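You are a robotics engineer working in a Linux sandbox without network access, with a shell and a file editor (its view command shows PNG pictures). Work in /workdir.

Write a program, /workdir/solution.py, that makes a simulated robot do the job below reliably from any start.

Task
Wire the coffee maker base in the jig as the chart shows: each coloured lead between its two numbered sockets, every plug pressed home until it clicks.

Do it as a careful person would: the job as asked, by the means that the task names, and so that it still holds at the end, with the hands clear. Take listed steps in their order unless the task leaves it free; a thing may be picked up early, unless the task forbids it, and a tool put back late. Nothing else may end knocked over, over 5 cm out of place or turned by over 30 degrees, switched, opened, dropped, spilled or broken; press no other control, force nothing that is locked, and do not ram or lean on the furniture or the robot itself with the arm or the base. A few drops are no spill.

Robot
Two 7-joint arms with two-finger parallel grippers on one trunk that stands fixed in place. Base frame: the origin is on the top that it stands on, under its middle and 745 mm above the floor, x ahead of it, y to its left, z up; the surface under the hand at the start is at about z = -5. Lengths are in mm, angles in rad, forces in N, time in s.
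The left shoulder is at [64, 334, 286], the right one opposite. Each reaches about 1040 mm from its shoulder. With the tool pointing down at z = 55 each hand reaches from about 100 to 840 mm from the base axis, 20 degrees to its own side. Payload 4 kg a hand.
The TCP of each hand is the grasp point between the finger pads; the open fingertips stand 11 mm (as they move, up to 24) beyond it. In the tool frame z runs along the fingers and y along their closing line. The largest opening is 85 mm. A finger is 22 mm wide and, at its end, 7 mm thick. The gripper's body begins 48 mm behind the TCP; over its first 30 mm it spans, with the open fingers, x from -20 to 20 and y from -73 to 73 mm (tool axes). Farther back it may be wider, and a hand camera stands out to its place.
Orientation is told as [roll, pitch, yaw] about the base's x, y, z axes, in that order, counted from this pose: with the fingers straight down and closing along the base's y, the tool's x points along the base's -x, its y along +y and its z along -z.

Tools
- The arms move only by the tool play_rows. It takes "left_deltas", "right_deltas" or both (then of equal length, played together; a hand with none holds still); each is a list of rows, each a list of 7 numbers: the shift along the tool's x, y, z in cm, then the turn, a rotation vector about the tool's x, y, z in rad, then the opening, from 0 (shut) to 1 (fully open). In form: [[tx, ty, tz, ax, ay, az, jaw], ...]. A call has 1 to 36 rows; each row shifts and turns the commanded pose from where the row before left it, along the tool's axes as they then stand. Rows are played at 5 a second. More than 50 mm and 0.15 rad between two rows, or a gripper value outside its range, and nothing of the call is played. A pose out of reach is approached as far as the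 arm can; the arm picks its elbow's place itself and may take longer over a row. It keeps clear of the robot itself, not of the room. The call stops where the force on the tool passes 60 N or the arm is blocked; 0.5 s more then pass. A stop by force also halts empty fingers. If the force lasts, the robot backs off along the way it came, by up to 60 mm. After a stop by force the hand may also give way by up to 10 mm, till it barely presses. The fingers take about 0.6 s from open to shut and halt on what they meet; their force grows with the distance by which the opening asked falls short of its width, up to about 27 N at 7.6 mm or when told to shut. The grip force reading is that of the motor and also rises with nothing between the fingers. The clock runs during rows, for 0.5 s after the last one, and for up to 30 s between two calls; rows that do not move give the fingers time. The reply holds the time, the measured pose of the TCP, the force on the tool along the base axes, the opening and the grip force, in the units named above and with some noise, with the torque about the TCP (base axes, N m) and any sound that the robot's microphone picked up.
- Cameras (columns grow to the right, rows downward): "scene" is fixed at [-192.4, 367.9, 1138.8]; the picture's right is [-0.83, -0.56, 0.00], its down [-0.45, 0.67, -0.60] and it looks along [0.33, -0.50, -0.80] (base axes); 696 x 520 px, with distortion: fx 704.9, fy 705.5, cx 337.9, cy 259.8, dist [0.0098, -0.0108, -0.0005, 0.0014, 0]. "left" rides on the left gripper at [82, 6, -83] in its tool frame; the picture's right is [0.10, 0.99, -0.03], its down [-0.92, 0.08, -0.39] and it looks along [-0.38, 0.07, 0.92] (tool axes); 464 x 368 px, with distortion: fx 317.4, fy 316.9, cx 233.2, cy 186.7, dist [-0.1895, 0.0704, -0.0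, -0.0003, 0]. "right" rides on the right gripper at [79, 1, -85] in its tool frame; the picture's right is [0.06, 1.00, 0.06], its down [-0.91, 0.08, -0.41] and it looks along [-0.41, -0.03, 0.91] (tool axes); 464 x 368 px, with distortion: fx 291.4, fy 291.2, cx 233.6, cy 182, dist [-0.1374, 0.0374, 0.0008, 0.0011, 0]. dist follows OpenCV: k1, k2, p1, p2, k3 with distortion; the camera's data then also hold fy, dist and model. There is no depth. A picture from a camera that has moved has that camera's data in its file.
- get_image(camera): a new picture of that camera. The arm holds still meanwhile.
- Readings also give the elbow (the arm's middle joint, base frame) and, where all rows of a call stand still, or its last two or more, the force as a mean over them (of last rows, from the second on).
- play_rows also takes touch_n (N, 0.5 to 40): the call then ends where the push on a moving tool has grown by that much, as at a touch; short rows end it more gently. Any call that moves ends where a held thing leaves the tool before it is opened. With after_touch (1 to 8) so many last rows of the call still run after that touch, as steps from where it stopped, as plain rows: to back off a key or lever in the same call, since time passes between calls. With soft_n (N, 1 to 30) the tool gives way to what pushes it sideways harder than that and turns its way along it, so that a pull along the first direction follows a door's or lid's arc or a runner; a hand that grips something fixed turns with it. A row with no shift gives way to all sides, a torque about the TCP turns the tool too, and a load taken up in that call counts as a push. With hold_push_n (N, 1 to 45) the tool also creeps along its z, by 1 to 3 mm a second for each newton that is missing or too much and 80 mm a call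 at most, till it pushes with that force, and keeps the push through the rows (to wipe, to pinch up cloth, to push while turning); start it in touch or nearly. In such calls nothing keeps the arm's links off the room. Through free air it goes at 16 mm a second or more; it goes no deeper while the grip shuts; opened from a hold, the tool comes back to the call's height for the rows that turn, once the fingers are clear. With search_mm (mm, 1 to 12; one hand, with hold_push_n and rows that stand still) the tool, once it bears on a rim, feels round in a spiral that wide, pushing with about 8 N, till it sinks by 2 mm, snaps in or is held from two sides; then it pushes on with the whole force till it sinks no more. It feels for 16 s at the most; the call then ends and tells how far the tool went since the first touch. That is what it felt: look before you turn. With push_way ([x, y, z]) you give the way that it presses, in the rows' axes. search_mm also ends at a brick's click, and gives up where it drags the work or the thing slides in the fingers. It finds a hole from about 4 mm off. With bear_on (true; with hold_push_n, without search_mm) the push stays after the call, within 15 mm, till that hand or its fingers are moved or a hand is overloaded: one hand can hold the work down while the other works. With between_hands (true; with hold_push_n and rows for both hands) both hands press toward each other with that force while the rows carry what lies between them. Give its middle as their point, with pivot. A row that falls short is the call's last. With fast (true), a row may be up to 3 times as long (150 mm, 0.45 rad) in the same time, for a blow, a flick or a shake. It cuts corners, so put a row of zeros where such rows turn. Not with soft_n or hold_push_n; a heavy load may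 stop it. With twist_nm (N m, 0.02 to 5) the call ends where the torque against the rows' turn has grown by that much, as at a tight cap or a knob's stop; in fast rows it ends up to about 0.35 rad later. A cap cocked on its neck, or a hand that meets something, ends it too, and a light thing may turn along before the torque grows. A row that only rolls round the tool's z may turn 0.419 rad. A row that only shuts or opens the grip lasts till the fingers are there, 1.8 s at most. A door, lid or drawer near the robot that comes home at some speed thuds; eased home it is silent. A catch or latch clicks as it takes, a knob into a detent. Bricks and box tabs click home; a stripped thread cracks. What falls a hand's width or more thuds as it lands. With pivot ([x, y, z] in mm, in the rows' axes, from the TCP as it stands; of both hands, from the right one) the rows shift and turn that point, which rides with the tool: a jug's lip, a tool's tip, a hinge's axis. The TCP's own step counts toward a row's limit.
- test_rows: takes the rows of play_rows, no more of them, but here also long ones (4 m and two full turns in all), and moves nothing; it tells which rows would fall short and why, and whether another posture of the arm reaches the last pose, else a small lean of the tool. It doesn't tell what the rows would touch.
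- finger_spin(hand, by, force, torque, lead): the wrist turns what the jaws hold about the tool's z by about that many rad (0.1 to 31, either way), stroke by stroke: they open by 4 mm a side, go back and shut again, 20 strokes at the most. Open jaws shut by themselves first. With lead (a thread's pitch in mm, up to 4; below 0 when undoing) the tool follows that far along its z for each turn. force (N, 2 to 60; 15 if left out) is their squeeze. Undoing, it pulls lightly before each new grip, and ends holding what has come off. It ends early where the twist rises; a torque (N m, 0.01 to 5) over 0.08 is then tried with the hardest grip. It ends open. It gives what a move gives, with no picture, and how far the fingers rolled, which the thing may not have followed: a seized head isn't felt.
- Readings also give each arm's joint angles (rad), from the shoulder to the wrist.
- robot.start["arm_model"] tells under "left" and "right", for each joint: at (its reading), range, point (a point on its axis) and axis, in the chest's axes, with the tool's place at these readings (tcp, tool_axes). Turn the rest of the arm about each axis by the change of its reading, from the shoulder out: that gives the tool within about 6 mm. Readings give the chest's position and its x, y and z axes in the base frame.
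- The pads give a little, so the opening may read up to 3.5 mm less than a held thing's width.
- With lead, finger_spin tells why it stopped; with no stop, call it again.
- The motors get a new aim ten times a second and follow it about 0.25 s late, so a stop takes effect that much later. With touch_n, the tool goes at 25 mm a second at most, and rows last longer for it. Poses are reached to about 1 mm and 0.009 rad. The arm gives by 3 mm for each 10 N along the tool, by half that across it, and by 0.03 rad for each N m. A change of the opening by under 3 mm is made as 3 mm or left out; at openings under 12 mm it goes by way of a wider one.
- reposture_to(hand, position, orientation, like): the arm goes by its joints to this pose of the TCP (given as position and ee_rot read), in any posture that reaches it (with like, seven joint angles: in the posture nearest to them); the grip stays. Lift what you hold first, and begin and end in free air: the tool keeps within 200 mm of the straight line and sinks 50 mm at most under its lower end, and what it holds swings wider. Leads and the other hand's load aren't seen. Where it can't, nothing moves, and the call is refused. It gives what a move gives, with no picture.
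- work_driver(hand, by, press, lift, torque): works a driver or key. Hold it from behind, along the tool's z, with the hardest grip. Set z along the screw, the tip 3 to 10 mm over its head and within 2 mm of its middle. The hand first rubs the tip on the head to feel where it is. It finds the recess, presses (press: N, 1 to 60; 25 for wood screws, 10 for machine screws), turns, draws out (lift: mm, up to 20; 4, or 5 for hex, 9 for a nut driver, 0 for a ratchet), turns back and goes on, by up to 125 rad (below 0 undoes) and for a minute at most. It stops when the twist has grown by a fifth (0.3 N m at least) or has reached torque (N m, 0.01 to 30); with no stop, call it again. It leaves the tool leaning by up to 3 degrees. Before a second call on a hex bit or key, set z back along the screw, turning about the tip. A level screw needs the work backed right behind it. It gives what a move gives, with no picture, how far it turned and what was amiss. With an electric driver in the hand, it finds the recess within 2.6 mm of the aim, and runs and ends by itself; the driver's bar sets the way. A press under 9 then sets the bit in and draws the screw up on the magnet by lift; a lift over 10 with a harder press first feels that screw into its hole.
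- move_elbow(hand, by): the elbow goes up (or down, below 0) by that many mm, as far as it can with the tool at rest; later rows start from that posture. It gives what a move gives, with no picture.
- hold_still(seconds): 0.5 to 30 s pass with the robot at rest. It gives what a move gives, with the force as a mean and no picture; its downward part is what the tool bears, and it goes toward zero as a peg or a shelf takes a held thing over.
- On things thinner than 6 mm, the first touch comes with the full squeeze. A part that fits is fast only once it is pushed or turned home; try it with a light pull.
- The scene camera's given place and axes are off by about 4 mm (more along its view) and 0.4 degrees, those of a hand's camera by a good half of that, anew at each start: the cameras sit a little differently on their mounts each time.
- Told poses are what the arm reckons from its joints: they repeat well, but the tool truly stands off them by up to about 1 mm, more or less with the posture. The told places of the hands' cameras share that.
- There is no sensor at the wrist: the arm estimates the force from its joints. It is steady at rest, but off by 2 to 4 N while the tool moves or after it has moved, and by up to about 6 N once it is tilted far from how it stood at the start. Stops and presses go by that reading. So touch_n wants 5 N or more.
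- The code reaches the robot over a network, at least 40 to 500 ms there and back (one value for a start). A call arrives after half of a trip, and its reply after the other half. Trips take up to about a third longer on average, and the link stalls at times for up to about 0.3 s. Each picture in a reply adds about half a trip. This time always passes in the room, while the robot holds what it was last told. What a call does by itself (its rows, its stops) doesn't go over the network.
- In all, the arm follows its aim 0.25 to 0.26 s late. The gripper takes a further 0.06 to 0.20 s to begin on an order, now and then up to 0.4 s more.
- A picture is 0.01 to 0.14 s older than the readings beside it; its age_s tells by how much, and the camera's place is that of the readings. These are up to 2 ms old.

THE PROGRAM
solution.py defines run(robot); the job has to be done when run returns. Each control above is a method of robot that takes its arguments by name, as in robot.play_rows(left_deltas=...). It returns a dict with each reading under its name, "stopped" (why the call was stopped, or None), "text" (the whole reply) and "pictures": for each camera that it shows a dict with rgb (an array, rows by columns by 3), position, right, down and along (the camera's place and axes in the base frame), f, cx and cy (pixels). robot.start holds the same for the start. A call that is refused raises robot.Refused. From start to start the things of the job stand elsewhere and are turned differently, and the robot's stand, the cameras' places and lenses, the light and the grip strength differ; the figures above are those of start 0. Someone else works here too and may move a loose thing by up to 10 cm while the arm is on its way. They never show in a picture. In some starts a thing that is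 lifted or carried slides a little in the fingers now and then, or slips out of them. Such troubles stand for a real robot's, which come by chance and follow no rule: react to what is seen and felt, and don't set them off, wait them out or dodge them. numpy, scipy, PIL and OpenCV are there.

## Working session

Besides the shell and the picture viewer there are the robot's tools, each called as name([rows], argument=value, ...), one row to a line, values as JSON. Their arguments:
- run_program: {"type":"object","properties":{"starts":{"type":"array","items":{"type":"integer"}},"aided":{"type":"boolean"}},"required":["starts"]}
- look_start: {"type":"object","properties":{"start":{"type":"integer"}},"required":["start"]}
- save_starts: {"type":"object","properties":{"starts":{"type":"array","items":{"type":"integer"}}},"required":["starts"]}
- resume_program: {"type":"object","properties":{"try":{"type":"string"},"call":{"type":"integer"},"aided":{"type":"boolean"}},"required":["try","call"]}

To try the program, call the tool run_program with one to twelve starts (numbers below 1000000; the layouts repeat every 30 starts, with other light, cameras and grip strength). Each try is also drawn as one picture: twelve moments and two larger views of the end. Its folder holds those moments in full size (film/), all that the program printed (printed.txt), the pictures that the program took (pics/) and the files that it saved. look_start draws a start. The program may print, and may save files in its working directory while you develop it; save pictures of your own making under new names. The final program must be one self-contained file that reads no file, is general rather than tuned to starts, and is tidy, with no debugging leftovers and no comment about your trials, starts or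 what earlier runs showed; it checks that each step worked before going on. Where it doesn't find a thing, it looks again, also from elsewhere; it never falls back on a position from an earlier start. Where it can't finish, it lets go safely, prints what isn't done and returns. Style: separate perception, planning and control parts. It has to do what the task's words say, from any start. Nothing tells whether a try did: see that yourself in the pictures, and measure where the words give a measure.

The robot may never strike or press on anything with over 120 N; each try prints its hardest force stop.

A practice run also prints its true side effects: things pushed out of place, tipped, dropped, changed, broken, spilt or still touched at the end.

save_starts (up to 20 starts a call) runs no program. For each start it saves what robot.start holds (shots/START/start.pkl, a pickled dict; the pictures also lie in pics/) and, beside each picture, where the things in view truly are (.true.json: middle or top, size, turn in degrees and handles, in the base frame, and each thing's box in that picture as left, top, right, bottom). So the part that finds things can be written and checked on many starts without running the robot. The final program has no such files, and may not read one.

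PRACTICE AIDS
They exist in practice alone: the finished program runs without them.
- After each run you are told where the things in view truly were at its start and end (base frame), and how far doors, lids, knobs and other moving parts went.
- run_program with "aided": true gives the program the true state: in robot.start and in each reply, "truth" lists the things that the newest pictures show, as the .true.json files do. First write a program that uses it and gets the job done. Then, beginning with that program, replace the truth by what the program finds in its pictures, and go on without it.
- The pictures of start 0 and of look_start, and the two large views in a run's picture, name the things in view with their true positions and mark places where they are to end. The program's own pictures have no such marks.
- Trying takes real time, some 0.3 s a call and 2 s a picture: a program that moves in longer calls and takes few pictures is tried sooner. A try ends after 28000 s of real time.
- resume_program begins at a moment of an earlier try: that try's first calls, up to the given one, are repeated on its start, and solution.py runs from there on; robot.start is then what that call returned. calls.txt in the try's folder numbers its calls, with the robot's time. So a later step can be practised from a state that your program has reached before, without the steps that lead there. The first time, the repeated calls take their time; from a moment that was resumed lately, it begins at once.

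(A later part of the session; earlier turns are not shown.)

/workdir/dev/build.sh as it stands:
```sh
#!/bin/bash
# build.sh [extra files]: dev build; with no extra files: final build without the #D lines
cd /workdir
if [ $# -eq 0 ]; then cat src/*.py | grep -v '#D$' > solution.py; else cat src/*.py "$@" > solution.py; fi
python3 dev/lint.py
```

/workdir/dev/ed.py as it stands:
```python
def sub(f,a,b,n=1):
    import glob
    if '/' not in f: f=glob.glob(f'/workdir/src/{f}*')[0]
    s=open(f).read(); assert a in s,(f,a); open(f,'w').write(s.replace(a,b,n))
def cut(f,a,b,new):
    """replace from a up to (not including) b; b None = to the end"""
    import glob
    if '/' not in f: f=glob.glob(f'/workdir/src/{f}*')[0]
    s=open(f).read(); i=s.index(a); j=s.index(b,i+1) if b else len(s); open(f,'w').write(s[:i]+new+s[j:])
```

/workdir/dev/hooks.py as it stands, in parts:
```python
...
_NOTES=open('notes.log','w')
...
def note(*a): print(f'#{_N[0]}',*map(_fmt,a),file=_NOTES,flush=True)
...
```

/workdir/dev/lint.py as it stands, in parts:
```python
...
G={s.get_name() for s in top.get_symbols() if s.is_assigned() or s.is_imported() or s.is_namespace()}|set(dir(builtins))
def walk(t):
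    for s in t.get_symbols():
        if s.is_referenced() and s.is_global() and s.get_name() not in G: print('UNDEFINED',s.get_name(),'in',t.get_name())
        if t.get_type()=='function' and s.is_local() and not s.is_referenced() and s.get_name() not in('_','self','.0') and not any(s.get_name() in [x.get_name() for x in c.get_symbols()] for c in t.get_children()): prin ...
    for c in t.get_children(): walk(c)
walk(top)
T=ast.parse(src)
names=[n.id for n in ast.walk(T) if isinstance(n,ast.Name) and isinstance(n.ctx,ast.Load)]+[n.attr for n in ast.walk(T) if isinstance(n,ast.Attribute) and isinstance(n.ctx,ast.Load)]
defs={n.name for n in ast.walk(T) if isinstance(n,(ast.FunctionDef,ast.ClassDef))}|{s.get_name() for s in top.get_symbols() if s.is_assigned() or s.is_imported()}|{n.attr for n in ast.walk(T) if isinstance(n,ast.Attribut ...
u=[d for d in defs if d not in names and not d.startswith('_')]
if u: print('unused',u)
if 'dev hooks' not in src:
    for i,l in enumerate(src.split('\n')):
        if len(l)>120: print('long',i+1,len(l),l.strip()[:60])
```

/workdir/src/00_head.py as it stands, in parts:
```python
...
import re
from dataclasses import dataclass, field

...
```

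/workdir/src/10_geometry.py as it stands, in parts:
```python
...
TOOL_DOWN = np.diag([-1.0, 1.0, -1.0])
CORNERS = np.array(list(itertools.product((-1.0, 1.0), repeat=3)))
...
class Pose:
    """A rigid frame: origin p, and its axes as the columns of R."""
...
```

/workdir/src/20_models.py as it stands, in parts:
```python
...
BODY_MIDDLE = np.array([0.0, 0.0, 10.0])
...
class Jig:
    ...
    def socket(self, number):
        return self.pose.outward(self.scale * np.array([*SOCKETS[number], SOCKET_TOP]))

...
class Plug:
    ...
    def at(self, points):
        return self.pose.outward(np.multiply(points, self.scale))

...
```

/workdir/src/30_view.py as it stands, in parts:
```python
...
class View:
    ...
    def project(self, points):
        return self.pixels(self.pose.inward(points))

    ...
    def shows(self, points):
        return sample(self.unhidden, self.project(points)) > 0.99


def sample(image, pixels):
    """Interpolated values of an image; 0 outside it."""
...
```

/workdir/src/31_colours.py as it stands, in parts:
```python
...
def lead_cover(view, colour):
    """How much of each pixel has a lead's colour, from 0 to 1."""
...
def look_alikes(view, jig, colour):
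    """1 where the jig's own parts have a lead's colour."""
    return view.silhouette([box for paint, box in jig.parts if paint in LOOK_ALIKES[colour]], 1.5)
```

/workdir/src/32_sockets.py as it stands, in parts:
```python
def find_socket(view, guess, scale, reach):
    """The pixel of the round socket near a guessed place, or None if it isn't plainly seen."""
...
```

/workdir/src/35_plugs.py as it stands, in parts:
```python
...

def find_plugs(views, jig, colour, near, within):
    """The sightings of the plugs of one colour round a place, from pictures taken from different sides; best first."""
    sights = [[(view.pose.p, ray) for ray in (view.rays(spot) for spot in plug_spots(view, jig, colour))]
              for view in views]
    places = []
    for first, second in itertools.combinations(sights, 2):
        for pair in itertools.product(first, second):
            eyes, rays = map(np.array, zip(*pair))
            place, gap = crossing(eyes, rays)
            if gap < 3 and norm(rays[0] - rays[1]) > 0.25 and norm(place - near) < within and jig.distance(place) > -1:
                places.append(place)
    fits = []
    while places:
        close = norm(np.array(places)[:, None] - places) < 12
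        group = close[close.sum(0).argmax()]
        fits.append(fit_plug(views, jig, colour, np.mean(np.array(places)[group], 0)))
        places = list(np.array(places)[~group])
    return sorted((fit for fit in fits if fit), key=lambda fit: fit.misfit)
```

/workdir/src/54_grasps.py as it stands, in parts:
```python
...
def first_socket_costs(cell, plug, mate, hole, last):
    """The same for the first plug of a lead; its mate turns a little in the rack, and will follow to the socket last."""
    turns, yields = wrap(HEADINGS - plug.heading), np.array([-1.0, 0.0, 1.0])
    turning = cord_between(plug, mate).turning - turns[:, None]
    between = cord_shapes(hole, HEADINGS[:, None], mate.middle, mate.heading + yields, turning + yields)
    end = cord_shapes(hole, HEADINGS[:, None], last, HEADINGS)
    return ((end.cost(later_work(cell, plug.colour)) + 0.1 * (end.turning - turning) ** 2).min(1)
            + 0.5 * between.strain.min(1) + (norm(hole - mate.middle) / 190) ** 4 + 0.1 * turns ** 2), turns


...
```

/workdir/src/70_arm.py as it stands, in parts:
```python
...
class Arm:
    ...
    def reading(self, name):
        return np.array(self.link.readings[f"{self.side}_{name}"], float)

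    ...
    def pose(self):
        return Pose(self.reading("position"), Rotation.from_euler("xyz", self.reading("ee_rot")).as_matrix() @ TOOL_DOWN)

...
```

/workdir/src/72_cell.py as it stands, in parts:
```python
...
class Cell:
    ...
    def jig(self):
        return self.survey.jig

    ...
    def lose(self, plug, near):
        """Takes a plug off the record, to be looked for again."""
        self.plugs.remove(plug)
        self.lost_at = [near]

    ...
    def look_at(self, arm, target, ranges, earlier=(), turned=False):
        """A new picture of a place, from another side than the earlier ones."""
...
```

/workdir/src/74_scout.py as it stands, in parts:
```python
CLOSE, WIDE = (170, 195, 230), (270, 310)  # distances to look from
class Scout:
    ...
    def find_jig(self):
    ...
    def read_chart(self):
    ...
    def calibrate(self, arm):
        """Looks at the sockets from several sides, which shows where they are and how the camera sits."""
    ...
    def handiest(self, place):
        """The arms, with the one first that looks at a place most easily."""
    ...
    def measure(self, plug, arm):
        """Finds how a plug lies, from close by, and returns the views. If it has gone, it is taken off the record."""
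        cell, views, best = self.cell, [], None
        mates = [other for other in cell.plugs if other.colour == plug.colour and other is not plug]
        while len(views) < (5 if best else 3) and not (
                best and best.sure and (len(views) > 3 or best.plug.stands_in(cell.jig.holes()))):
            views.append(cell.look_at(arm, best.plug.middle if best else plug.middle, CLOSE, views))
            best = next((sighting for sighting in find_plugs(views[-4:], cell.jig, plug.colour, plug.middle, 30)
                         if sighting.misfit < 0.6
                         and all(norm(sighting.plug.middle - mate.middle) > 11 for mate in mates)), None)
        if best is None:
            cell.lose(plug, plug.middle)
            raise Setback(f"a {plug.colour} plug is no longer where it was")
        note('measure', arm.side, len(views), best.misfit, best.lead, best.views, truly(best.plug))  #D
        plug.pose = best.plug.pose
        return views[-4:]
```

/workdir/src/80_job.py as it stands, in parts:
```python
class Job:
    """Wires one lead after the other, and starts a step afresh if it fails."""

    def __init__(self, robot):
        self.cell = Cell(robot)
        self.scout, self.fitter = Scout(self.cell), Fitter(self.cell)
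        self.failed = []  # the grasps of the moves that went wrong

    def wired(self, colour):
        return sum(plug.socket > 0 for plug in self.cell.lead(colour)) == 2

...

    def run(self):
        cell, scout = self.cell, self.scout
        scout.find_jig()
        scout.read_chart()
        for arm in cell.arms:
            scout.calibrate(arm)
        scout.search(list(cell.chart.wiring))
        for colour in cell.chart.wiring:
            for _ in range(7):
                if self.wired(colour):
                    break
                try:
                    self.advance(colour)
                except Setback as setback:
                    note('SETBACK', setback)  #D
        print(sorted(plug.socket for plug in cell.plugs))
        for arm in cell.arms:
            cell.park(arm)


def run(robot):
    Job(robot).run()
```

```bash
cd /workdir && cat > /tmp/e.py <<'E'
exec(open('/workdir/dev/ed.py').read())
sub('35','def find_plugs(','''def still_home(views, jig, plug):
    """Whether the pictures show a plug's colour over its socket, and never the bare socket."""
    top = plug.at(2 * BODY_MIDDLE + CORNERS * (4, 4, 0))
    shares = [sample(np.maximum(lead_cover(view, plug.colour), look_alikes(view, jig, plug.colour)),
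                     view.project(top)).mean() for view in views if view.shows(top).all()]
    return max(shares, default=1) > 0.5 and all(
        find_socket(view, jig.socket(plug.socket), jig.scale, 1.5) is None for view in views)


def find_plugs(''')
open('/workdir/src/74_scout.py','a').write('@@')
sub('74','''        return views[-4:]

''','''        return views[-4:]

    def inspect(self):
        """Looks over the sockets, and takes those plugs off the record that are no longer in them."""
        cell, middle, views = self.cell, self.cell.jig.socket(8), []
        for _ in range(3):
            views.append(cell.look_at(self.handiest(middle)[0], middle, WIDE, views))
        for plug in [plug for plug in cell.plugs if plug.socket and not still_home(views, cell.jig, plug)]:
            note('NOT HOME', plug.colour, plug.socket)  #D
            cell.lose(plug, plug.middle)

''')
sub('74','@@','')
cut('80','    def run(self):','def run(robot)','''    def attempt(self, step, *arguments):
        """Runs one step, and returns whether it worked."""
        try:
            step(*arguments)
        except Setback as setback:
            note('SETBACK', setback)  #D
            self.trouble = str(setback)
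            return False
        return True

    def prepare(self):
        cell, scout = self.cell, self.scout
        if cell.survey is None:
            scout.find_jig()
        if cell.chart is None:
            scout.read_chart()
        for arm in cell.arms:
            scout.calibrate(arm)
        self.attempt(scout.search, list(cell.chart.wiring))

    def wire(self, colour):
        for _ in range(MOVES_PER_ROUND):
            if not self.wired(colour):
                self.attempt(self.advance, colour)

    def withdraw(self, afresh=False):
        for arm in sorted(self.cell.arms, key=lambda arm: arm in self.cell.parked):
            if not self.attempt(self.cell.park, arm, afresh):
                self.attempt(self.cell.park, arm, True)

    def run(self):
        undone = ["all"]
        if any(self.attempt(self.prepare) for _ in range(ROUNDS)):
            for _ in range(ROUNDS):
                for colour in self.cell.chart.wiring:
                    self.wire(colour)
                self.attempt(self.scout.inspect)
                undone = [colour for colour in self.cell.chart.wiring if not self.wired(colour)]
                if not undone:
                    break
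                self.withdraw(afresh=True)
        self.withdraw()
        print(f"Leads not wired: {', '.join(undone)} ({self.trouble})." if undone else "All leads are wired.")


''')
sub('80','class Job:','''ROUNDS, MOVES_PER_ROUND = 3, 7  # how often the leads are gone through, and how many moves one lead gets each time


class Job:''')
sub('80','''went wrong
''','''went wrong
        self.trouble = "a plug came out again"
''')
open('/workdir/dev/hooks.py','a').write('''_run=run
def run(robot):
    try: _run(robot)
    except Exception as e:
        import traceback; traceback.print_exc(file=_NOTES); _NOTES.flush(); print('EXC',repr(e)[:80])
''')
E
python3 /tmp/e.py && dev/build.sh && echo --- && dev/build.sh dev/hooks.py
```

```text
unused local tool in finger_boxes
unused local tip in finger_boxes
unused local pad in finger_boxes
unused local parts in finger_boxes
unused local inner in finger_points
unused local outer in finger_points
unused local half in parts
unused local eye in hides
unused local points in hides
unused local grown in hides
unused local colour in look_alikes
unused local jig in misses
unused local jig in residuals
unused local twists in residuals
unused local spots in locate_chart
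unused local strongest in read_chart
unused local ring in read_chart
unused local ends in read_chart
unused local top in still_home
unused local solids in cord_points
unused local colour in cord_points
unused local opening in travel_clearance
unused local sights in viewpoints
unused local taken in later_work
unused local count in best_of_each_kind
unused local step in paced
unused local turn in paced
unused local stride in can_follow
unused local colour in lead
unused local goal in rise
unused ['field', 'CARRY']
long 1250 121 """The same for the first plug of a lead; its mate turns a l
long 1545 121 return Pose(self.reading("position"), Rotation.from_euler("x
---
unused local tool in finger_boxes
unused local tip in finger_boxes
unused local pad in finger_boxes
unused local parts in finger_boxes
unused local inner in finger_points
unused local outer in finger_points
unused local half in parts
unused local eye in hides
unused local points in hides
unused local grown in hides
unused local colour in look_alikes
unused local jig in misses
unused local jig in residuals
unused local twists in residuals
unused local spots in locate_chart
unused local strongest in read_chart
unused local ring in read_chart
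unused local ends in read_chart
unused local top in still_home
unused local solids in cord_points
unused local colour in cord_points
unused local opening in travel_clearance
unused local sights in viewpoints
unused local taken in later_work
unused local count in best_of_each_kind
unused local step in paced
unused local turn in paced
unused local stride in can_follow
unused local colour in lead
unused local goal in rise
unused ['CARRY', 'field']
```

```bash
cd /workdir && cat > /tmp/e.py <<'E'
exec(open('/workdir/dev/ed.py').read())
cut('/workdir/dev/lint.py','def walk','names=','''T=ast.parse(src)
for f in [n for n in T.body if not isinstance(n,ast.ClassDef)]+[m for n in T.body if isinstance(n,ast.ClassDef) for m in n.body]:
    L={n.id for n in ast.walk(f) if isinstance(n,ast.Name) and isinstance(n.ctx,ast.Load)}
    S={n.id for n in ast.walk(f) if isinstance(n,ast.Name) and not isinstance(n.ctx,ast.Load)}|{n.arg for n in ast.walk(f) if isinstance(n,ast.arg)}|{n.name for n in ast.walk(f) if isinstance(n,(ast.FunctionDef,ast.ExceptHandler,ast.alias)) and n is not f and n.name}
    if L-S-G: print('UNDEFINED',L-S-G,'line',f.lineno)
    if isinstance(f,ast.FunctionDef) and S-L-{'_','self'}: print('unused local',S-L-{'_','self'},f.name)
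''')
sub('00','dataclass, field','dataclass')
cut('54','CARRY =','\n\n\n@func','@@'); sub('54','\n@@','')
sub('54','''The same for the first plug of a lead; its mate turns a little in the rack, and will follow to the socket last.''','''The same for a lead's first plug; its mate turns a little in the rack, and will follow to the socket last.''')
sub('70','''        return Pose(self.reading("position"), Rotation.from_euler("xyz", self.reading("ee_rot")).as_matrix() @ TOOL_DOWN)''','''        turn = Rotation.from_euler("xyz", self.reading("ee_rot")).as_matrix()
        return Pose(self.reading("position"), turn @ TOOL_DOWN)''')
E
python3 /tmp/e.py && dev/build.sh && echo --- && dev/build.sh dev/hooks.py
```

```text
---
```

run_program(starts=[0,2,5,6,9,11,12,17,22,25], aided=true)

```text
start 0: the program ran to its end; ended at 781 s after 418 calls; force stops 0; side effects: none; picture: runs/016_start0/film.png
truly, at the start (base frame, mm): brown lead middle [199.0, 24.0, 6.0]; brown plug middle [183.0, -43.0, 17.0], turned -149.0 degrees; brown plug middle [252.0, -59.0, 10.0], turned -57.0 degrees; blue lead middle [328.0, 53.0, 4.0]; blue plug middle [302.0, -28.0, 17.0], turned 178.0 degrees; blue plug middle [348.0, -29.0, 17.0], turned 178.0 degrees; red lead middle [206.0, -464.0, 4.0]; red plug middle [186.0, -382.0, 17.0], turned -2.0 degrees; red plug middle [233.0, -384.0, 17.0], turned -2.0 degrees; green lead middle [309.0, -468.0, 4.0]; green plug middle [289.0, -386.0, 17.0], turned -2.0 degrees; green plug middle [335.0, -387.0, 17.0], turned -2.0 degrees; wiring chart middle [532.0, -148.0, 133.0], turned -93.0 degrees; crate middle [606.0, -712.0, 32.0], turned -91.0 degrees; crate middle [277.0, -756.0, 32.0], turned -17.0 degrees
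truly, at the end (base frame, mm): brown lead middle [179.0, -120.0, 38.0]; brown plug middle [210.0, -186.0, 48.0], turned -119.0 degrees; brown plug middle [221.0, -118.0, 48.0], turned -134.0 degrees; blue lead middle [334.0, -156.0, 42.0]; blue plug middle [272.0, -119.0, 48.0], turned 150.0 degrees; blue plug middle [302.0, -287.0, 48.0], turned 165.0 degrees; red lead middle [191.0, -330.0, 30.0]; red plug middle [210.0, -233.0, 48.0], turned -30.0 degrees; red plug middle [234.0, -293.0, 48.0], turned 15.0 degrees; green lead middle [314.0, -245.0, 45.0]; green plug middle [279.0, -215.0, 48.0], turned 30.0 degrees; green plug middle [319.0, -128.0, 48.0], turned 30.0 degrees; crate middle [362.0, 331.0, 32.0], turned -1.0 degrees; crate middle [277.0, -756.0, 32.0], turned -17.0 degrees; crate middle [665.0, 258.0, 55.0], turned -90.0 degrees
All leads are wired.

start 2: the program ran to its end; ended at 549 s after 316 calls; force stops 0; side effects: none; picture: runs/016_start2/film.png
truly, at the start (base frame, mm): brown lead middle [248.0, 61.0, 6.0]; brown plug middle [231.0, -22.0, 18.0], turned -176.0 degrees; brown plug middle [278.0, -19.0, 18.0], turned -176.0 degrees; blue lead middle [350.0, 68.0, 6.0]; blue plug middle [334.0, -14.0, 18.0], turned -176.0 degrees; blue plug middle [380.0, -11.0, 18.0], turned -176.0 degrees; red lead middle [324.0, -418.0, 7.0]; red plug middle [258.0, -379.0, 18.0], turned 4.0 degrees; red plug middle [308.0, -340.0, 9.0], turned 99.0 degrees; green lead middle [391.0, -451.0, 6.0]; green plug middle [361.0, -372.0, 18.0], turned 4.0 degrees; green plug middle [407.0, -368.0, 18.0], turned 4.0 degrees; wiring chart middle [587.0, -100.0, 125.0], turned -96.0 degrees; crate middle [470.0, -734.0, 31.0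], turned 20.0 degrees
truly, at the end (base frame, mm): brown lead middle [197.0, -112.0, 24.0]; brown plug middle [261.0, -182.0, 50.0], turned -120.0 degrees; brown plug middle [264.0, -113.0, 50.0], turned -135.0 degrees; blue lead middle [385.0, -143.0, 44.0]; blue plug middle [314.0, -108.0, 50.0], turned 165.0 degrees; blue plug middle [363.0, -273.0, 50.0], turned 165.0 degrees; red lead middle [240.0, -312.0, 29.0]; red plug middle [265.0, -229.0, 50.0], turned -30.0 degrees; red plug middle [296.0, -287.0, 50.0], turned 16.0 degrees; green lead middle [371.0, -228.0, 47.0]; green plug middle [332.0, -203.0, 50.0], turned 30.0 degrees; green plug middle [363.0, -112.0, 50.0], turned 45.0 degrees; crate middle [324.0, 369.0, 31.0], turned 10.0 degrees; crate middle [649.0, 334.0, 60.0], turned -88.0 degrees; crate middle [470.0, -734.0, 31.0], turned 20.0 degrees
All leads are wired.

start 5: the program ran to its end; ended at 2800 s after 1815 calls; force stops 0; side effects: none; picture: runs/016_start5/film.png
truly, at the start (base frame, mm): brown lead middle [218.0, 92.0, 7.0]; brown plug middle [197.0, 11.0, 18.0], turned -179.0 degrees; brown plug middle [240.0, 12.0, 18.0], turned -179.0 degrees; blue lead middle [313.0, 93.0, 7.0]; blue plug middle [293.0, 12.0, 18.0], turned -179.0 degrees; blue plug middle [336.0, 13.0, 18.0], turned -179.0 degrees; red lead middle [223.0, -427.0, 7.0]; red plug middle [200.0, -346.0, 18.0], turned 1.0 degrees; red plug middle [244.0, -346.0, 18.0], turned 1.0 degrees; green lead middle [347.0, -401.0, 11.0]; green plug middle [296.0, -346.0, 18.0], turned 1.0 degrees; green plug middle [349.0, -306.0, 7.0], turned 115.0 degrees; wiring chart middle [506.0, -108.0, 137.0], turned -93.0 degrees; crate middle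 [322.0, -699.0, 31.0], turned 23.0 degrees; crate middle [643.0, -627.0, 31.0], turned -88.0 degrees
truly, at the end (base frame, mm): brown lead middle [160.0, -74.0, 23.0]; brown plug middle [214.0, -151.0, 47.0], turned -120.0 degrees; brown plug middle [222.0, -87.0, 47.0], turned -150.0 degrees; blue lead middle [335.0, -117.0, 39.0]; blue plug middle [268.0, -86.0, 47.0], turned 165.0 degrees; blue plug middle [305.0, -243.0, 48.0], turned 151.0 degrees; red lead middle [179.0, -281.0, 30.0]; red plug middle [215.0, -194.0, 47.0], turned -45.0 degrees; red plug middle [239.0, -250.0, 47.0], turned -16.0 degrees; green lead middle [349.0, -167.0, 51.0]; green plug middle [311.0, -93.0, 47.0], turned 0.0 degrees; green plug middle [282.0, -170.0, 48.0], turned 104.0 degrees; crate middle [322.0, -699.0, 31.0], turned 23.0 degrees; crate middle [338.0, 374.0, 31.0], turned 2.0 degrees
Leads not wired: red (not both plugs were found of: red).

start 6: the program ran to its end; ended at 660 s after 368 calls; force stops 0; side effects: none; picture: runs/016_start6/film.png
truly, at the start (base frame, mm): brown lead middle [193.0, 45.0, 4.0]; brown plug middle [178.0, -38.0, 16.0], turned -175.0 degrees; brown plug middle [223.0, -34.0, 16.0], turned -175.0 degrees; blue lead middle [293.0, 54.0, 4.0]; blue plug middle [278.0, -29.0, 16.0], turned -175.0 degrees; blue plug middle [324.0, -25.0, 16.0], turned -175.0 degrees; red lead middle [252.0, -452.0, 8.0]; red plug middle [208.0, -395.0, 16.0], turned 5.0 degrees; red plug middle [273.0, -360.0, 6.0], turned 32.0 degrees; green lead middle [339.0, -465.0, 4.0]; green plug middle [309.0, -386.0, 16.0], turned 5.0 degrees; green plug middle [354.0, -382.0, 16.0], turned 5.0 degrees; wiring chart middle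 [613.0, -183.0, 119.0], turned -83.0 degrees; crate middle [342.0, -781.0, 32.0], turned -1.0 degrees; crate middle [600.0, 277.0, 59.0], turned -83.0 degrees
truly, at the end (base frame, mm): brown lead middle [142.0, -128.0, 26.0]; brown plug middle [208.0, -197.0, 46.0], turned -120.0 degrees; brown plug middle [211.0, -130.0, 46.0], turned -135.0 degrees; blue lead middle [332.0, -158.0, 41.0]; blue plug middle [260.0, -125.0, 46.0], turned 165.0 degrees; blue plug middle [310.0, -286.0, 46.0], turned 165.0 degrees; red lead middle [195.0, -336.0, 34.0]; red plug middle [213.0, -243.0, 46.0], turned -30.0 degrees; red plug middle [242.0, -299.0, 46.0], turned -15.0 degrees; green lead middle [318.0, -241.0, 44.0]; green plug middle [279.0, -217.0, 46.0], turned 45.0 degrees; green plug middle [307.0, -128.0, 46.0], turned 45.0 degrees; crate middle [600.0, 277.0, 59.0], turned -83.0 degrees; crate middle [303.0, 358.0, 32.0], turned 8.0 degrees; crate middle [342.0, -781.0, 32.0], turned -1.0 degrees
All leads are wired.

start 9: the program ran to its end; ended at 852 s after 436 calls; force stops 0; side effects: none; picture: runs/016_start9/film.png
truly, at the start (base frame, mm): brown lead middle [238.0, 74.0, 1.0]; brown plug middle [211.0, -5.0, 13.0], turned 176.0 degrees; brown plug middle [253.0, -8.0, 13.0], turned 176.0 degrees; blue lead middle [331.0, 67.0, 1.0]; blue plug middle [305.0, -12.0, 13.0], turned 176.0 degrees; blue plug middle [348.0, -15.0, 13.0], turned 176.0 degrees; red lead middle [190.0, -405.0, 3.0]; red plug middle [210.0, -306.0, 11.0], turned 57.0 degrees; red plug middle [229.0, -365.0, 13.0], turned 1.0 degrees; green lead middle [296.0, -451.0, 1.0]; green plug middle [280.0, -369.0, 13.0], turned -4.0 degrees; green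 plug middle [322.0, -372.0, 13.0], turned -4.0 degrees; wiring chart middle [618.0, -220.0, 126.0], turned -84.0 degrees; crate middle [612.0, -658.0, 25.0], turned -98.0 degrees; crate middle [306.0, -773.0, 25.0], turned -2.0 degrees
truly, at the end (base frame, mm): brown lead middle [164.0, -91.0, 17.0]; brown plug middle [215.0, -169.0, 41.0], turned -120.0 degrees; brown plug middle [227.0, -106.0, 41.0], turned -150.0 degrees; blue lead middle [335.0, -143.0, 33.0]; blue plug middle [273.0, -109.0, 41.0], turned 165.0 degrees; blue plug middle [296.0, -265.0, 41.0], turned 150.0 degrees; red lead middle [217.0, -218.0, 45.0]; red plug middle [235.0, -262.0, 41.0], turned 135.0 degrees; red plug middle [218.0, -206.0, 43.0], turned 136.0 degrees; green lead middle [280.0, -227.0, 50.0]; green plug middle [274.0, -197.0, 41.0], turned -30.0 degrees; green plug middle [314.0, -119.0, 41.0], turned -15.0 degrees; crate middle [384.0, 333.0, 25.0], turned 0.0 degrees; crate middle [306.0, -773.0, 25.0], turned -2.0 degrees; crate middle [687.0, 311.0, 53.0], turned -92.0 degrees
All leads are wired.

start 11: the program ran to its end; ended at 663 s after 314 calls; force stops 0; side effects: none; picture: runs/016_start11/film.png
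truly, at the start (base frame, mm): brown lead middle [228.0, 88.0, 7.0]; brown plug middle [210.0, 5.0, 19.0], turned -176.0 degrees; brown plug middle [257.0, 8.0, 19.0], turned -176.0 degrees; blue lead middle [295.0, 35.0, 10.0]; blue plug middle [314.0, -24.0, 11.0], turned -30.0 degrees; blue plug middle [361.0, 15.0, 19.0], turned -176.0 degrees; red lead middle [262.0, -432.0, 7.0]; red plug middle [234.0, -352.0, 19.0], turned 4.0 degrees; red plug middle [281.0, -349.0, 19.0], turned 4.0 degrees; green lead middle [370.0, -408.0, 6.0]; green plug middle [333.0, -325.0, 19.0], turned 51.0 degrees; green plug middle [384.0, -342.0, 19.0], turned 4.0 degrees; crate middle [384.0, -667.0, 32.0], turned 15.0 degrees; crate middle [689.0, -601.0, 32.0], turned -85.0 degrees; wiring chart middle [628.0, -158.0, 138.0], turned -93.0 degrees
truly, at the end (base frame, mm): brown lead middle [176.0, -83.0, 25.0]; brown plug middle [238.0, -154.0, 51.0], turned -120.0 degrees; brown plug middle [242.0, -85.0, 51.0], turned -135.0 degrees; blue lead middle [362.0, -116.0, 44.0]; blue plug middle [293.0, -81.0, 51.0], turned 165.0 degrees; blue plug middle [340.0, -248.0, 51.0], turned 165.0 degrees; red lead middle [191.0, -273.0, 29.0]; red plug middle [241.0, -200.0, 51.0], turned -60.0 degrees; red plug middle [269.0, -259.0, 51.0], turned -45.0 degrees; green lead middle [354.0, -192.0, 59.0]; green plug middle [312.0, -175.0, 51.0], turned 60.0 degrees; green plug middle [342.0, -84.0, 51.0], turned 60.0 degrees; crate middle [652.0, 334.0, 93.0], turned -87.0 degrees; crate middle [384.0, -667.0, 32.0], turned 15.0 degrees
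All leads are wired.

start 12: the program ran to its end; ended at 1495 s after 763 calls; force stops 0; side effects: none; picture: runs/016_start12/film.png
truly, at the start (base frame, mm): brown lead middle [193.0, 109.0, 3.0]; brown plug middle [164.0, 47.0, 13.0], turned -177.0 degrees; brown plug middle [215.0, 17.0, 2.0], turned -79.0 degrees; blue lead middle [283.0, 134.0, 0.0]; blue plug middle [265.0, 52.0, 13.0], turned -177.0 degrees; blue plug middle [311.0, 54.0, 13.0], turned -177.0 degrees; red lead middle [208.0, -390.0, 0.0]; red plug middle [182.0, -311.0, 13.0], turned 3.0 degrees; red plug middle [227.0, -308.0, 13.0], turned 3.0 degrees; green lead middle [309.0, -385.0, 0.0]; green plug middle [282.0, -306.0, 13.0], turned 3.0 degrees; green plug middle [328.0, -303.0, 13.0], turned 3.0 degrees; wiring chart middle [543.0, -198.0, 122.0], turned -87.0 degrees; crate middle [625.0, -599.0, 27.0], turned -90.0 degrees; crate middle [282.0, -686.0, 27.0], turned 14.0 degrees
truly, at the end (base frame, mm): brown lead middle [213.0, -59.0, 36.0]; brown plug middle [190.0, -118.0, 45.0], turned -45.0 degrees; brown plug middle [228.0, 7.0, 18.0], turned 108.0 degrees; blue lead middle [312.0, -78.0, 38.0]; blue plug middle [243.0, -43.0, 46.0], turned 165.0 degrees; blue plug middle [287.0, -206.0, 43.0], turned 165.0 degrees; red lead middle [177.0, -257.0, 26.0]; red plug middle [192.0, -160.0, 43.0], turned -30.0 degrees; red plug middle [221.0, -217.0, 43.0], turned 14.0 degrees; green lead middle [298.0, -162.0, 41.0]; green plug middle [258.0, -136.0, 43.0], turned 29.0 degrees; green plug middle [291.0, -47.0, 43.0], turned 45.0 degrees; crate middle [282.0, -686.0, 27.0], turned 14.0 degrees
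Leads not wired: brown (a brown plug is no longer where it was).

start 17: the program ran to its end; ended at 1777 s after 896 calls; force stops 0; side effects: none; picture: runs/016_start17/film.png
truly, at the start (base frame, mm): brown lead middle [234.0, 113.0, 4.0]; brown plug middle [222.0, 30.0, 15.0], turned -173.0 degrees; brown plug middle [266.0, 35.0, 15.0], turned -173.0 degrees; blue lead middle [343.0, 94.0, 25.0]; blue plug middle [319.0, 42.0, 15.0], turned -173.0 degrees; blue plug middle [365.0, 11.0, 4.0], turned -41.0 degrees; red lead middle [295.0, -403.0, 4.0]; red plug middle [264.0, -325.0, 15.0], turned 7.0 degrees; red plug middle [308.0, -320.0, 15.0], turned 7.0 degrees; green lead middle [393.0, -392.0, 4.0]; green plug middle [361.0, -314.0, 15.0], turned 7.0 degrees; green plug middle [405.0, -309.0, 15.0], turned 7.0 degrees; crate middle [439.0, -626.0, 28.0], turned 5.0 degrees; wiring chart middle [661.0, -142.0, 137.0], turned -71.0 degrees; crate middle [756.0, -561.0, 28.0], turned -81.0 degrees
truly, at the end (base frame, mm): brown lead middle [190.0, -62.0, 24.0]; brown plug middle [257.0, -129.0, 45.0], turned -120.0 degrees; brown plug middle [257.0, -63.0, 45.0], turned -135.0 degrees; blue lead middle [282.0, 63.0, 23.0]; blue plug middle [280.0, 107.0, 9.0], turned -60.0 degrees; blue plug middle [304.0, -57.0, 46.0], turned -180.0 degrees; red lead middle [223.0, -255.0, 27.0]; red plug middle [262.0, -173.0, 45.0], turned -45.0 degrees; red plug middle [292.0, -227.0, 45.0], turned -30.0 degrees; green lead middle [366.0, -166.0, 42.0]; green plug middle [327.0, -145.0, 45.0], turned 59.0 degrees; green plug middle [352.0, -57.0, 45.0], turned 59.0 degrees; crate middle [305.0, 415.0, 28.0], turned 3.0 degrees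; crate middle [652.0, 368.0, 53.0], turned -84.0 degrees; crate middle [439.0, -626.0, 28.0], turned 5.0 degrees
Leads not wired: blue (a blue plug is no longer where it was).

start 22: the program ran to its end; ended at 597 s after 319 calls; force stops 0; side effects: none; picture: runs/016_start22/film.png
truly, at the start (base frame, mm): brown lead middle [204.0, -35.0, 1.0]; brown plug middle [175.0, -114.0, 13.0], turned 175.0 degrees; brown plug middle [220.0, -118.0, 13.0], turned 175.0 degrees; blue lead middle [303.0, -43.0, 1.0]; blue plug middle [274.0, -122.0, 13.0], turned 175.0 degrees; blue plug middle [319.0, -125.0, 13.0], turned 176.0 degrees; red lead middle [162.0, -553.0, 1.0]; red plug middle [146.0, -471.0, 13.0], turned -5.0 degrees; red plug middle [192.0, -475.0, 13.0], turned -4.0 degrees; green lead middle [262.0, -561.0, 1.0]; green plug middle [246.0, -479.0, 13.0], turned -5.0 degrees; green plug middle [291.0, -483.0, 13.0], turned -4.0 degrees; wiring chart middle [503.0, -365.0, 116.0], turned -73.0 degrees; crate middle [647.0, 131.0, 95.0], turned -95.0 degrees; crate middle [549.0, -763.0, 91.0], turned -88.0 degrees
truly, at the end (base frame, mm): brown lead middle [128.0, -198.0, 18.0]; brown plug middle [178.0, -277.0, 43.0], turned -120.0 degrees; brown plug middle [192.0, -211.0, 43.0], turned -150.0 degrees; blue lead middle [301.0, -253.0, 36.0]; blue plug middle [241.0, -214.0, 43.0], turned 150.0 degrees; blue plug middle [263.0, -379.0, 43.0], turned 165.0 degrees; red lead middle [177.0, -424.0, 29.0]; red plug middle [179.0, -323.0, 43.0], turned 0.0 degrees; red plug middle [198.0, -382.0, 43.0], turned 30.0 degrees; green lead middle [290.0, -334.0, 41.0]; green plug middle [245.0, -307.0, 43.0], turned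 45.0 degrees; green plug middle [287.0, -224.0, 43.0], turned 45.0 degrees; crate middle [358.0, 263.0, 24.0], turned -6.0 degrees; crate middle [647.0, 131.0, 95.0], turned -95.0 degrees; crate middle [213.0, -856.0, 24.0], turned -9.0 degrees; crate middle [549.0, -763.0, 91.0], turned -88.0 degrees
All leads are wired.

start 25: the program ran to its end; ended at 557 s after 325 calls; force stops 0; side effects: none; picture: runs/016_start25/film.png
truly, at the start (base frame, mm): brown lead middle [241.0, 20.0, 2.0]; brown plug middle [219.0, -61.0, 13.0], turned 179.0 degrees; brown plug middle [263.0, -61.0, 13.0], turned 179.0 degrees; blue lead middle [338.0, 19.0, 2.0]; blue plug middle [315.0, -62.0, 13.0], turned 179.0 degrees; blue plug middle [359.0, -63.0, 13.0], turned 179.0 degrees; red lead middle [236.0, -500.0, 2.0]; red plug middle [215.0, -419.0, 13.0], turned -1.0 degrees; red plug middle [259.0, -419.0, 13.0], turned -1.0 degrees; green lead middle [333.0, -501.0, 2.0]; green plug middle [311.0, -420.0, 13.0], turned -1.0 degrees; green plug middle [355.0, -420.0, 13.0], turned -1.0 degrees; wiring chart middle [601.0, -222.0, 123.0], turned -85.0 degrees; crate middle [312.0, -777.0, 29.0], turned -14.0 degrees; crate middle [637.0, -707.0, 29.0], turned -89.0 degrees
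truly, at the end (base frame, mm): brown lead middle [180.0, -146.0, 18.0]; brown plug middle [233.0, -224.0, 43.0], turned -120.0 degrees; brown plug middle [242.0, -159.0, 43.0], turned -150.0 degrees; blue lead middle [354.0, -191.0, 36.0]; blue plug middle [289.0, -159.0, 43.0], turned 165.0 degrees; blue plug middle [322.0, -318.0, 43.0], turned 150.0 degrees; red lead middle [233.0, -369.0, 29.0]; red plug middle [235.0, -268.0, 43.0], turned -15.0 degrees; red plug middle [259.0, -324.0, 43.0], turned 30.0 degrees; green lead middle [339.0, -275.0, 40.0]; green plug middle [298.0, -249.0, 43.0], turned 15.0 degrees; green plug middle [335.0, -165.0, 43.0], turned 60.0 degrees; crate middle [368.0, 298.0, 29.0], turned 0.0 degrees; crate middle [312.0, -777.0, 29.0], turned -14.0 degrees; crate middle [658.0, 278.0, 49.0], turned -89.0 degrees
All leads are wired.
```

```bash
cd /workdir; grep -v "search\|no way\|close\|cal " runs/016_start9/notes.log | awk '/MOVE red/{p=1} /MOVE blue/{p=0} p' | cut -c1-140
```

```text
#134 MOVE red 24.2 l x-51>0 h-175 x t14/14 turn-60 s12 to[-123.6 -34.4]
#137 entry (0.23 0.65 [0.85 0.30 -0.58] 0.03) err[0.84 -0.35 -0.67] yaw-55 tilt86/90
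#141 grip 0.30 13.31 [0.00 0.20 0.30] [49.1] err[2.8 -2.4 -0.7] yaw-73 tilt86/90
#147 laid err[1.2 -8.1 -3.4] yaw-172 tilt86/167
#160 SETBACK a red plug is no longer where it was
#162 unwound right [-1.3 0.2 -0.2 1.4 0.0 1.5 -0.0]
#180 measure left 4 0.23 0.07 4.00 err[1.00 -0.35 -0.54] yaw0 tilt90/90
#183 MOVE red 26.3 r x-162>0 h-176 x t29/29 turn-105 s12 to[176.4 -159.4]
#186 entry (0.26 1.00 [1.1 -0.3 1.4] 0.06) err[1.0 -1.4 0.5] yaw0 tilt90/90
#190 grip 0.00 13.33 [-0.3 1.5 1.1] [43.0] err[-2.0 -5.4 0.5] yaw-1 tilt90/69
#192 SETBACK the fingers missed a red plug
#209 measure left 5 0.28 0.07 4.00 err[0.09 -0.46 -0.67] yaw0 tilt91/90
#210 MOVE red 31.7 l x-169>0 h156 x t32/32 turn30 s3 to[178.5 -141.1]
#213 entry (0.43 0.86 [0.29 0.16 -0.38] 0.08) err[0.09 -0.46 -0.67] yaw0 tilt91/90
#217 grip 0.00 13.33 [1.5 -0.8 1.3] [35.2] err[-3.9 5.5 0.3] yaw19 tilt91/90
#219 SETBACK the fingers missed a red plug
#234 measure left 5 0.23 0.05 4.00 err[0.97 -0.66 -0.54] yaw0 tilt60/60
#235 MOVE red 16.4 l x-161>5 h45 x t10/70 turn11
#238 entry (0.10 1.00 [0.45 0.28 -0.96] 0.04) err[0.97 -0.66 -0.54] yaw0 tilt60/60
#242 grip 13.60 13.33 [0.5 1.2 -0.8] [48.5] err[-0.03 -0.66 -0.54] yaw-1 tilt60/60
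#246 aim None False err[0.69 -0.12 -1.09] yaw0 tilt0/1
#250 probe [0.00 0.00 -0.64] [-0.1 -0.6 -6.8] [1.4 5.0 24.4] err[-0.29 -0.06 -1.10] yaw-0 tilt1/1
#252 press 40.00 0.60 [1.2 -2.9 2.8] 3
#253 press 40.00 0.00 [0.7 -2.1 2.7] 3
#253 in err[0.63 0.34 0.25] yaw0 tilt0/1
#261 measure left 2 0.14 1.00 2.00 err[0.14 -0.73 -0.31] yaw-0 tilt0/0
#262 MOVE red 7.5 l x-25>4 h45 x t0/0 turn-113
#265 entry (0.09 1.00 [0.74 0.08 -0.48] 0.01) err[0.14 -0.74 -0.31] yaw-0 tilt0/0
#269 grip 13.10 13.31 [0.1 0.7 -1.6] [48.4] err[0.14 0.26 -0.31] yaw1 tilt0/0
#273 aim 0.20 False err[-0.07 -0.63 -0.01] yaw-1 tilt0/0
#277 probe [0.00 0.00 -0.22] [-0.3 -0.4 -7.3] [-1.7 8.1 21.2] err[0.13 -0.43 -0.51] yaw0 tilt0/0
#279 press 40.00 -0.30 [0.0 1.6 -0.2] 4
#279 in err[0.5 -0.1 -1.8] yaw0 tilt0/0
#287 measure left 2 0.23 1.00 2.00 err[0.46 0.24 -0.35] yaw0 tilt0/0
```

View /workdir/runs/016_start9/film.png

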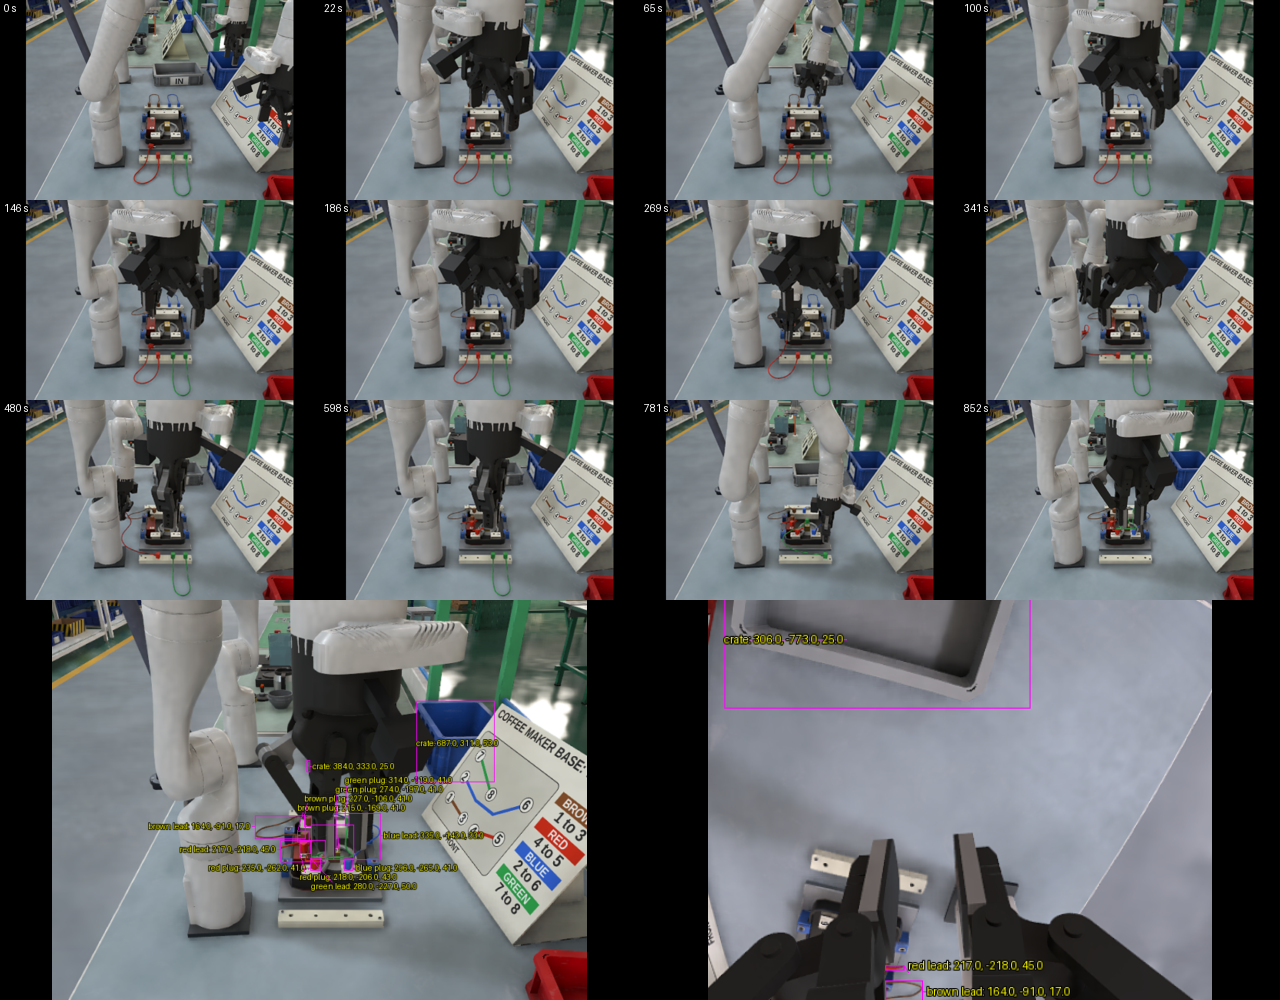

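```bash
cd /workdir && grep -E "^#(25[0-3]|27[6-9]|28[01]) " runs/016_start9/calls.log | sed 's/ q\[[^]]*\]//' | cut -c1-420; for s in 0 2 5 6 9 11 12 17 22 25; do echo -n "$s: "; grep " in err" runs/016_start$s/notes.log | sed 's/.*err\[\([^]]*\)\].*/\1/' | awk '{printf "%s ",$3}'; echo; done; cat runs/016_*/calls.log | grep -o "heard[^']*'" | sed 's/[0-9.]\+/N/g' | sort | uniq -c
```

```text
#250 903s t=496.9 play_rows left 15 {'touch_n': 28.0} p[243.5, -254.2, 64.4] F[1.4, 5.0, 24.4] w13.1 
#251 905s t=497.9 play_rows left 1  p[243.2, -254.1, 61.9] F[1.3, 3.6, 20.5] w13.1 ['heard: snap']
#252 911s t=500.5 play_rows left 17 {'touch_n': 19.5} p[243.1, -254.2, 61.3] F[1.2, -2.9, 2.8] w13.1 ["stopped in row 9 (left hand): the force on the tool changed by as much as was asked; the commanded pose now lies on the row's line, as far along as the tool got"]
#253 921s t=504.5 play_rows left 17 {'touch_n': 37.2} p[243.0, -254.3, 61.3] F[0.7, -2.1, 2.7] w13.1 ["stopped in row 16 (left hand): the force on the tool changed by as much as was asked; the commanded pose now lies on the row's line, as far along as the tool got"]
#276 979s t=547.4 play_rows left 3 {'touch_n': 10.0} p[215.4, -208.4, 75.9] F[-0.1, 0.4, 0.1] w13.1 
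#277 985s t=551.1 play_rows left 15 {'touch_n': 28.0} p[215.4, -209.1, 67.0] F[-1.7, 8.1, 21.2] w13.1 
#278 986s t=552.1 play_rows left 1  p[215.4, -209.2, 66.0] F[-0.8, 10.4, 21.7] w13.1 ['heard: snap']
#279 989s t=554.6 play_rows left 17 {'touch_n': 18.3} p[215.4, -209.0, 66.3] F[0.0, 1.6, -0.2] w13.1 ["stopped in row 9 (left hand): the force on the tool changed by as much as was asked; the commanded pose now lies on the row's line, as far along as the tool got"]
#280 992s t=556.0 play_rows left 2  p[214.4, -209.9, 65.9] F[0.1, 1.6, -0.9] w20.8 
#281 994s t=557.7 play_rows left 5  p[214.7, -209.6, 110.6] F[0.3, 1.0, -0.6] w21.1 
0: -0.36 -0.37 -0.35 -0.34 -0.34 -0.33 -0.28 -0.29 -0.29 
2: 0.07 -0.00 -0.19 -0.18 -0.06 -0.05 -0.02 -0.12 
5: 0.35 0.36 0.36 0.27 0.26 -0.75 -0.74 0.26 
6: 0.69 0.50 -0.47 0.11 -0.07 -0.03 0.03 0.03 0.03 
9: -0.07 0.18 0.25 -1.8 0.21 0.21 0.21 0.21 
11: -0.01 0.06 0.03 0.03 0.67 0.09 0.11 0.10 0.07 
12: -0.13 0.28 0.28 -1.7 0.26 0.27 0.27 -0.75 
17: 0.98 0.87 0.77 0.76 -0.09 -0.09 0.91 -0.09 -0.09 0.66 0.65 -0.46 
22: -0.31 -0.29 -0.34 -0.34 -0.24 -0.23 -0.23 -0.23 
25: -0.01 0.01 -0.05 -0.05 -0.08 -0.07 -0.06 -0.09 
     78 heard: snap'
```

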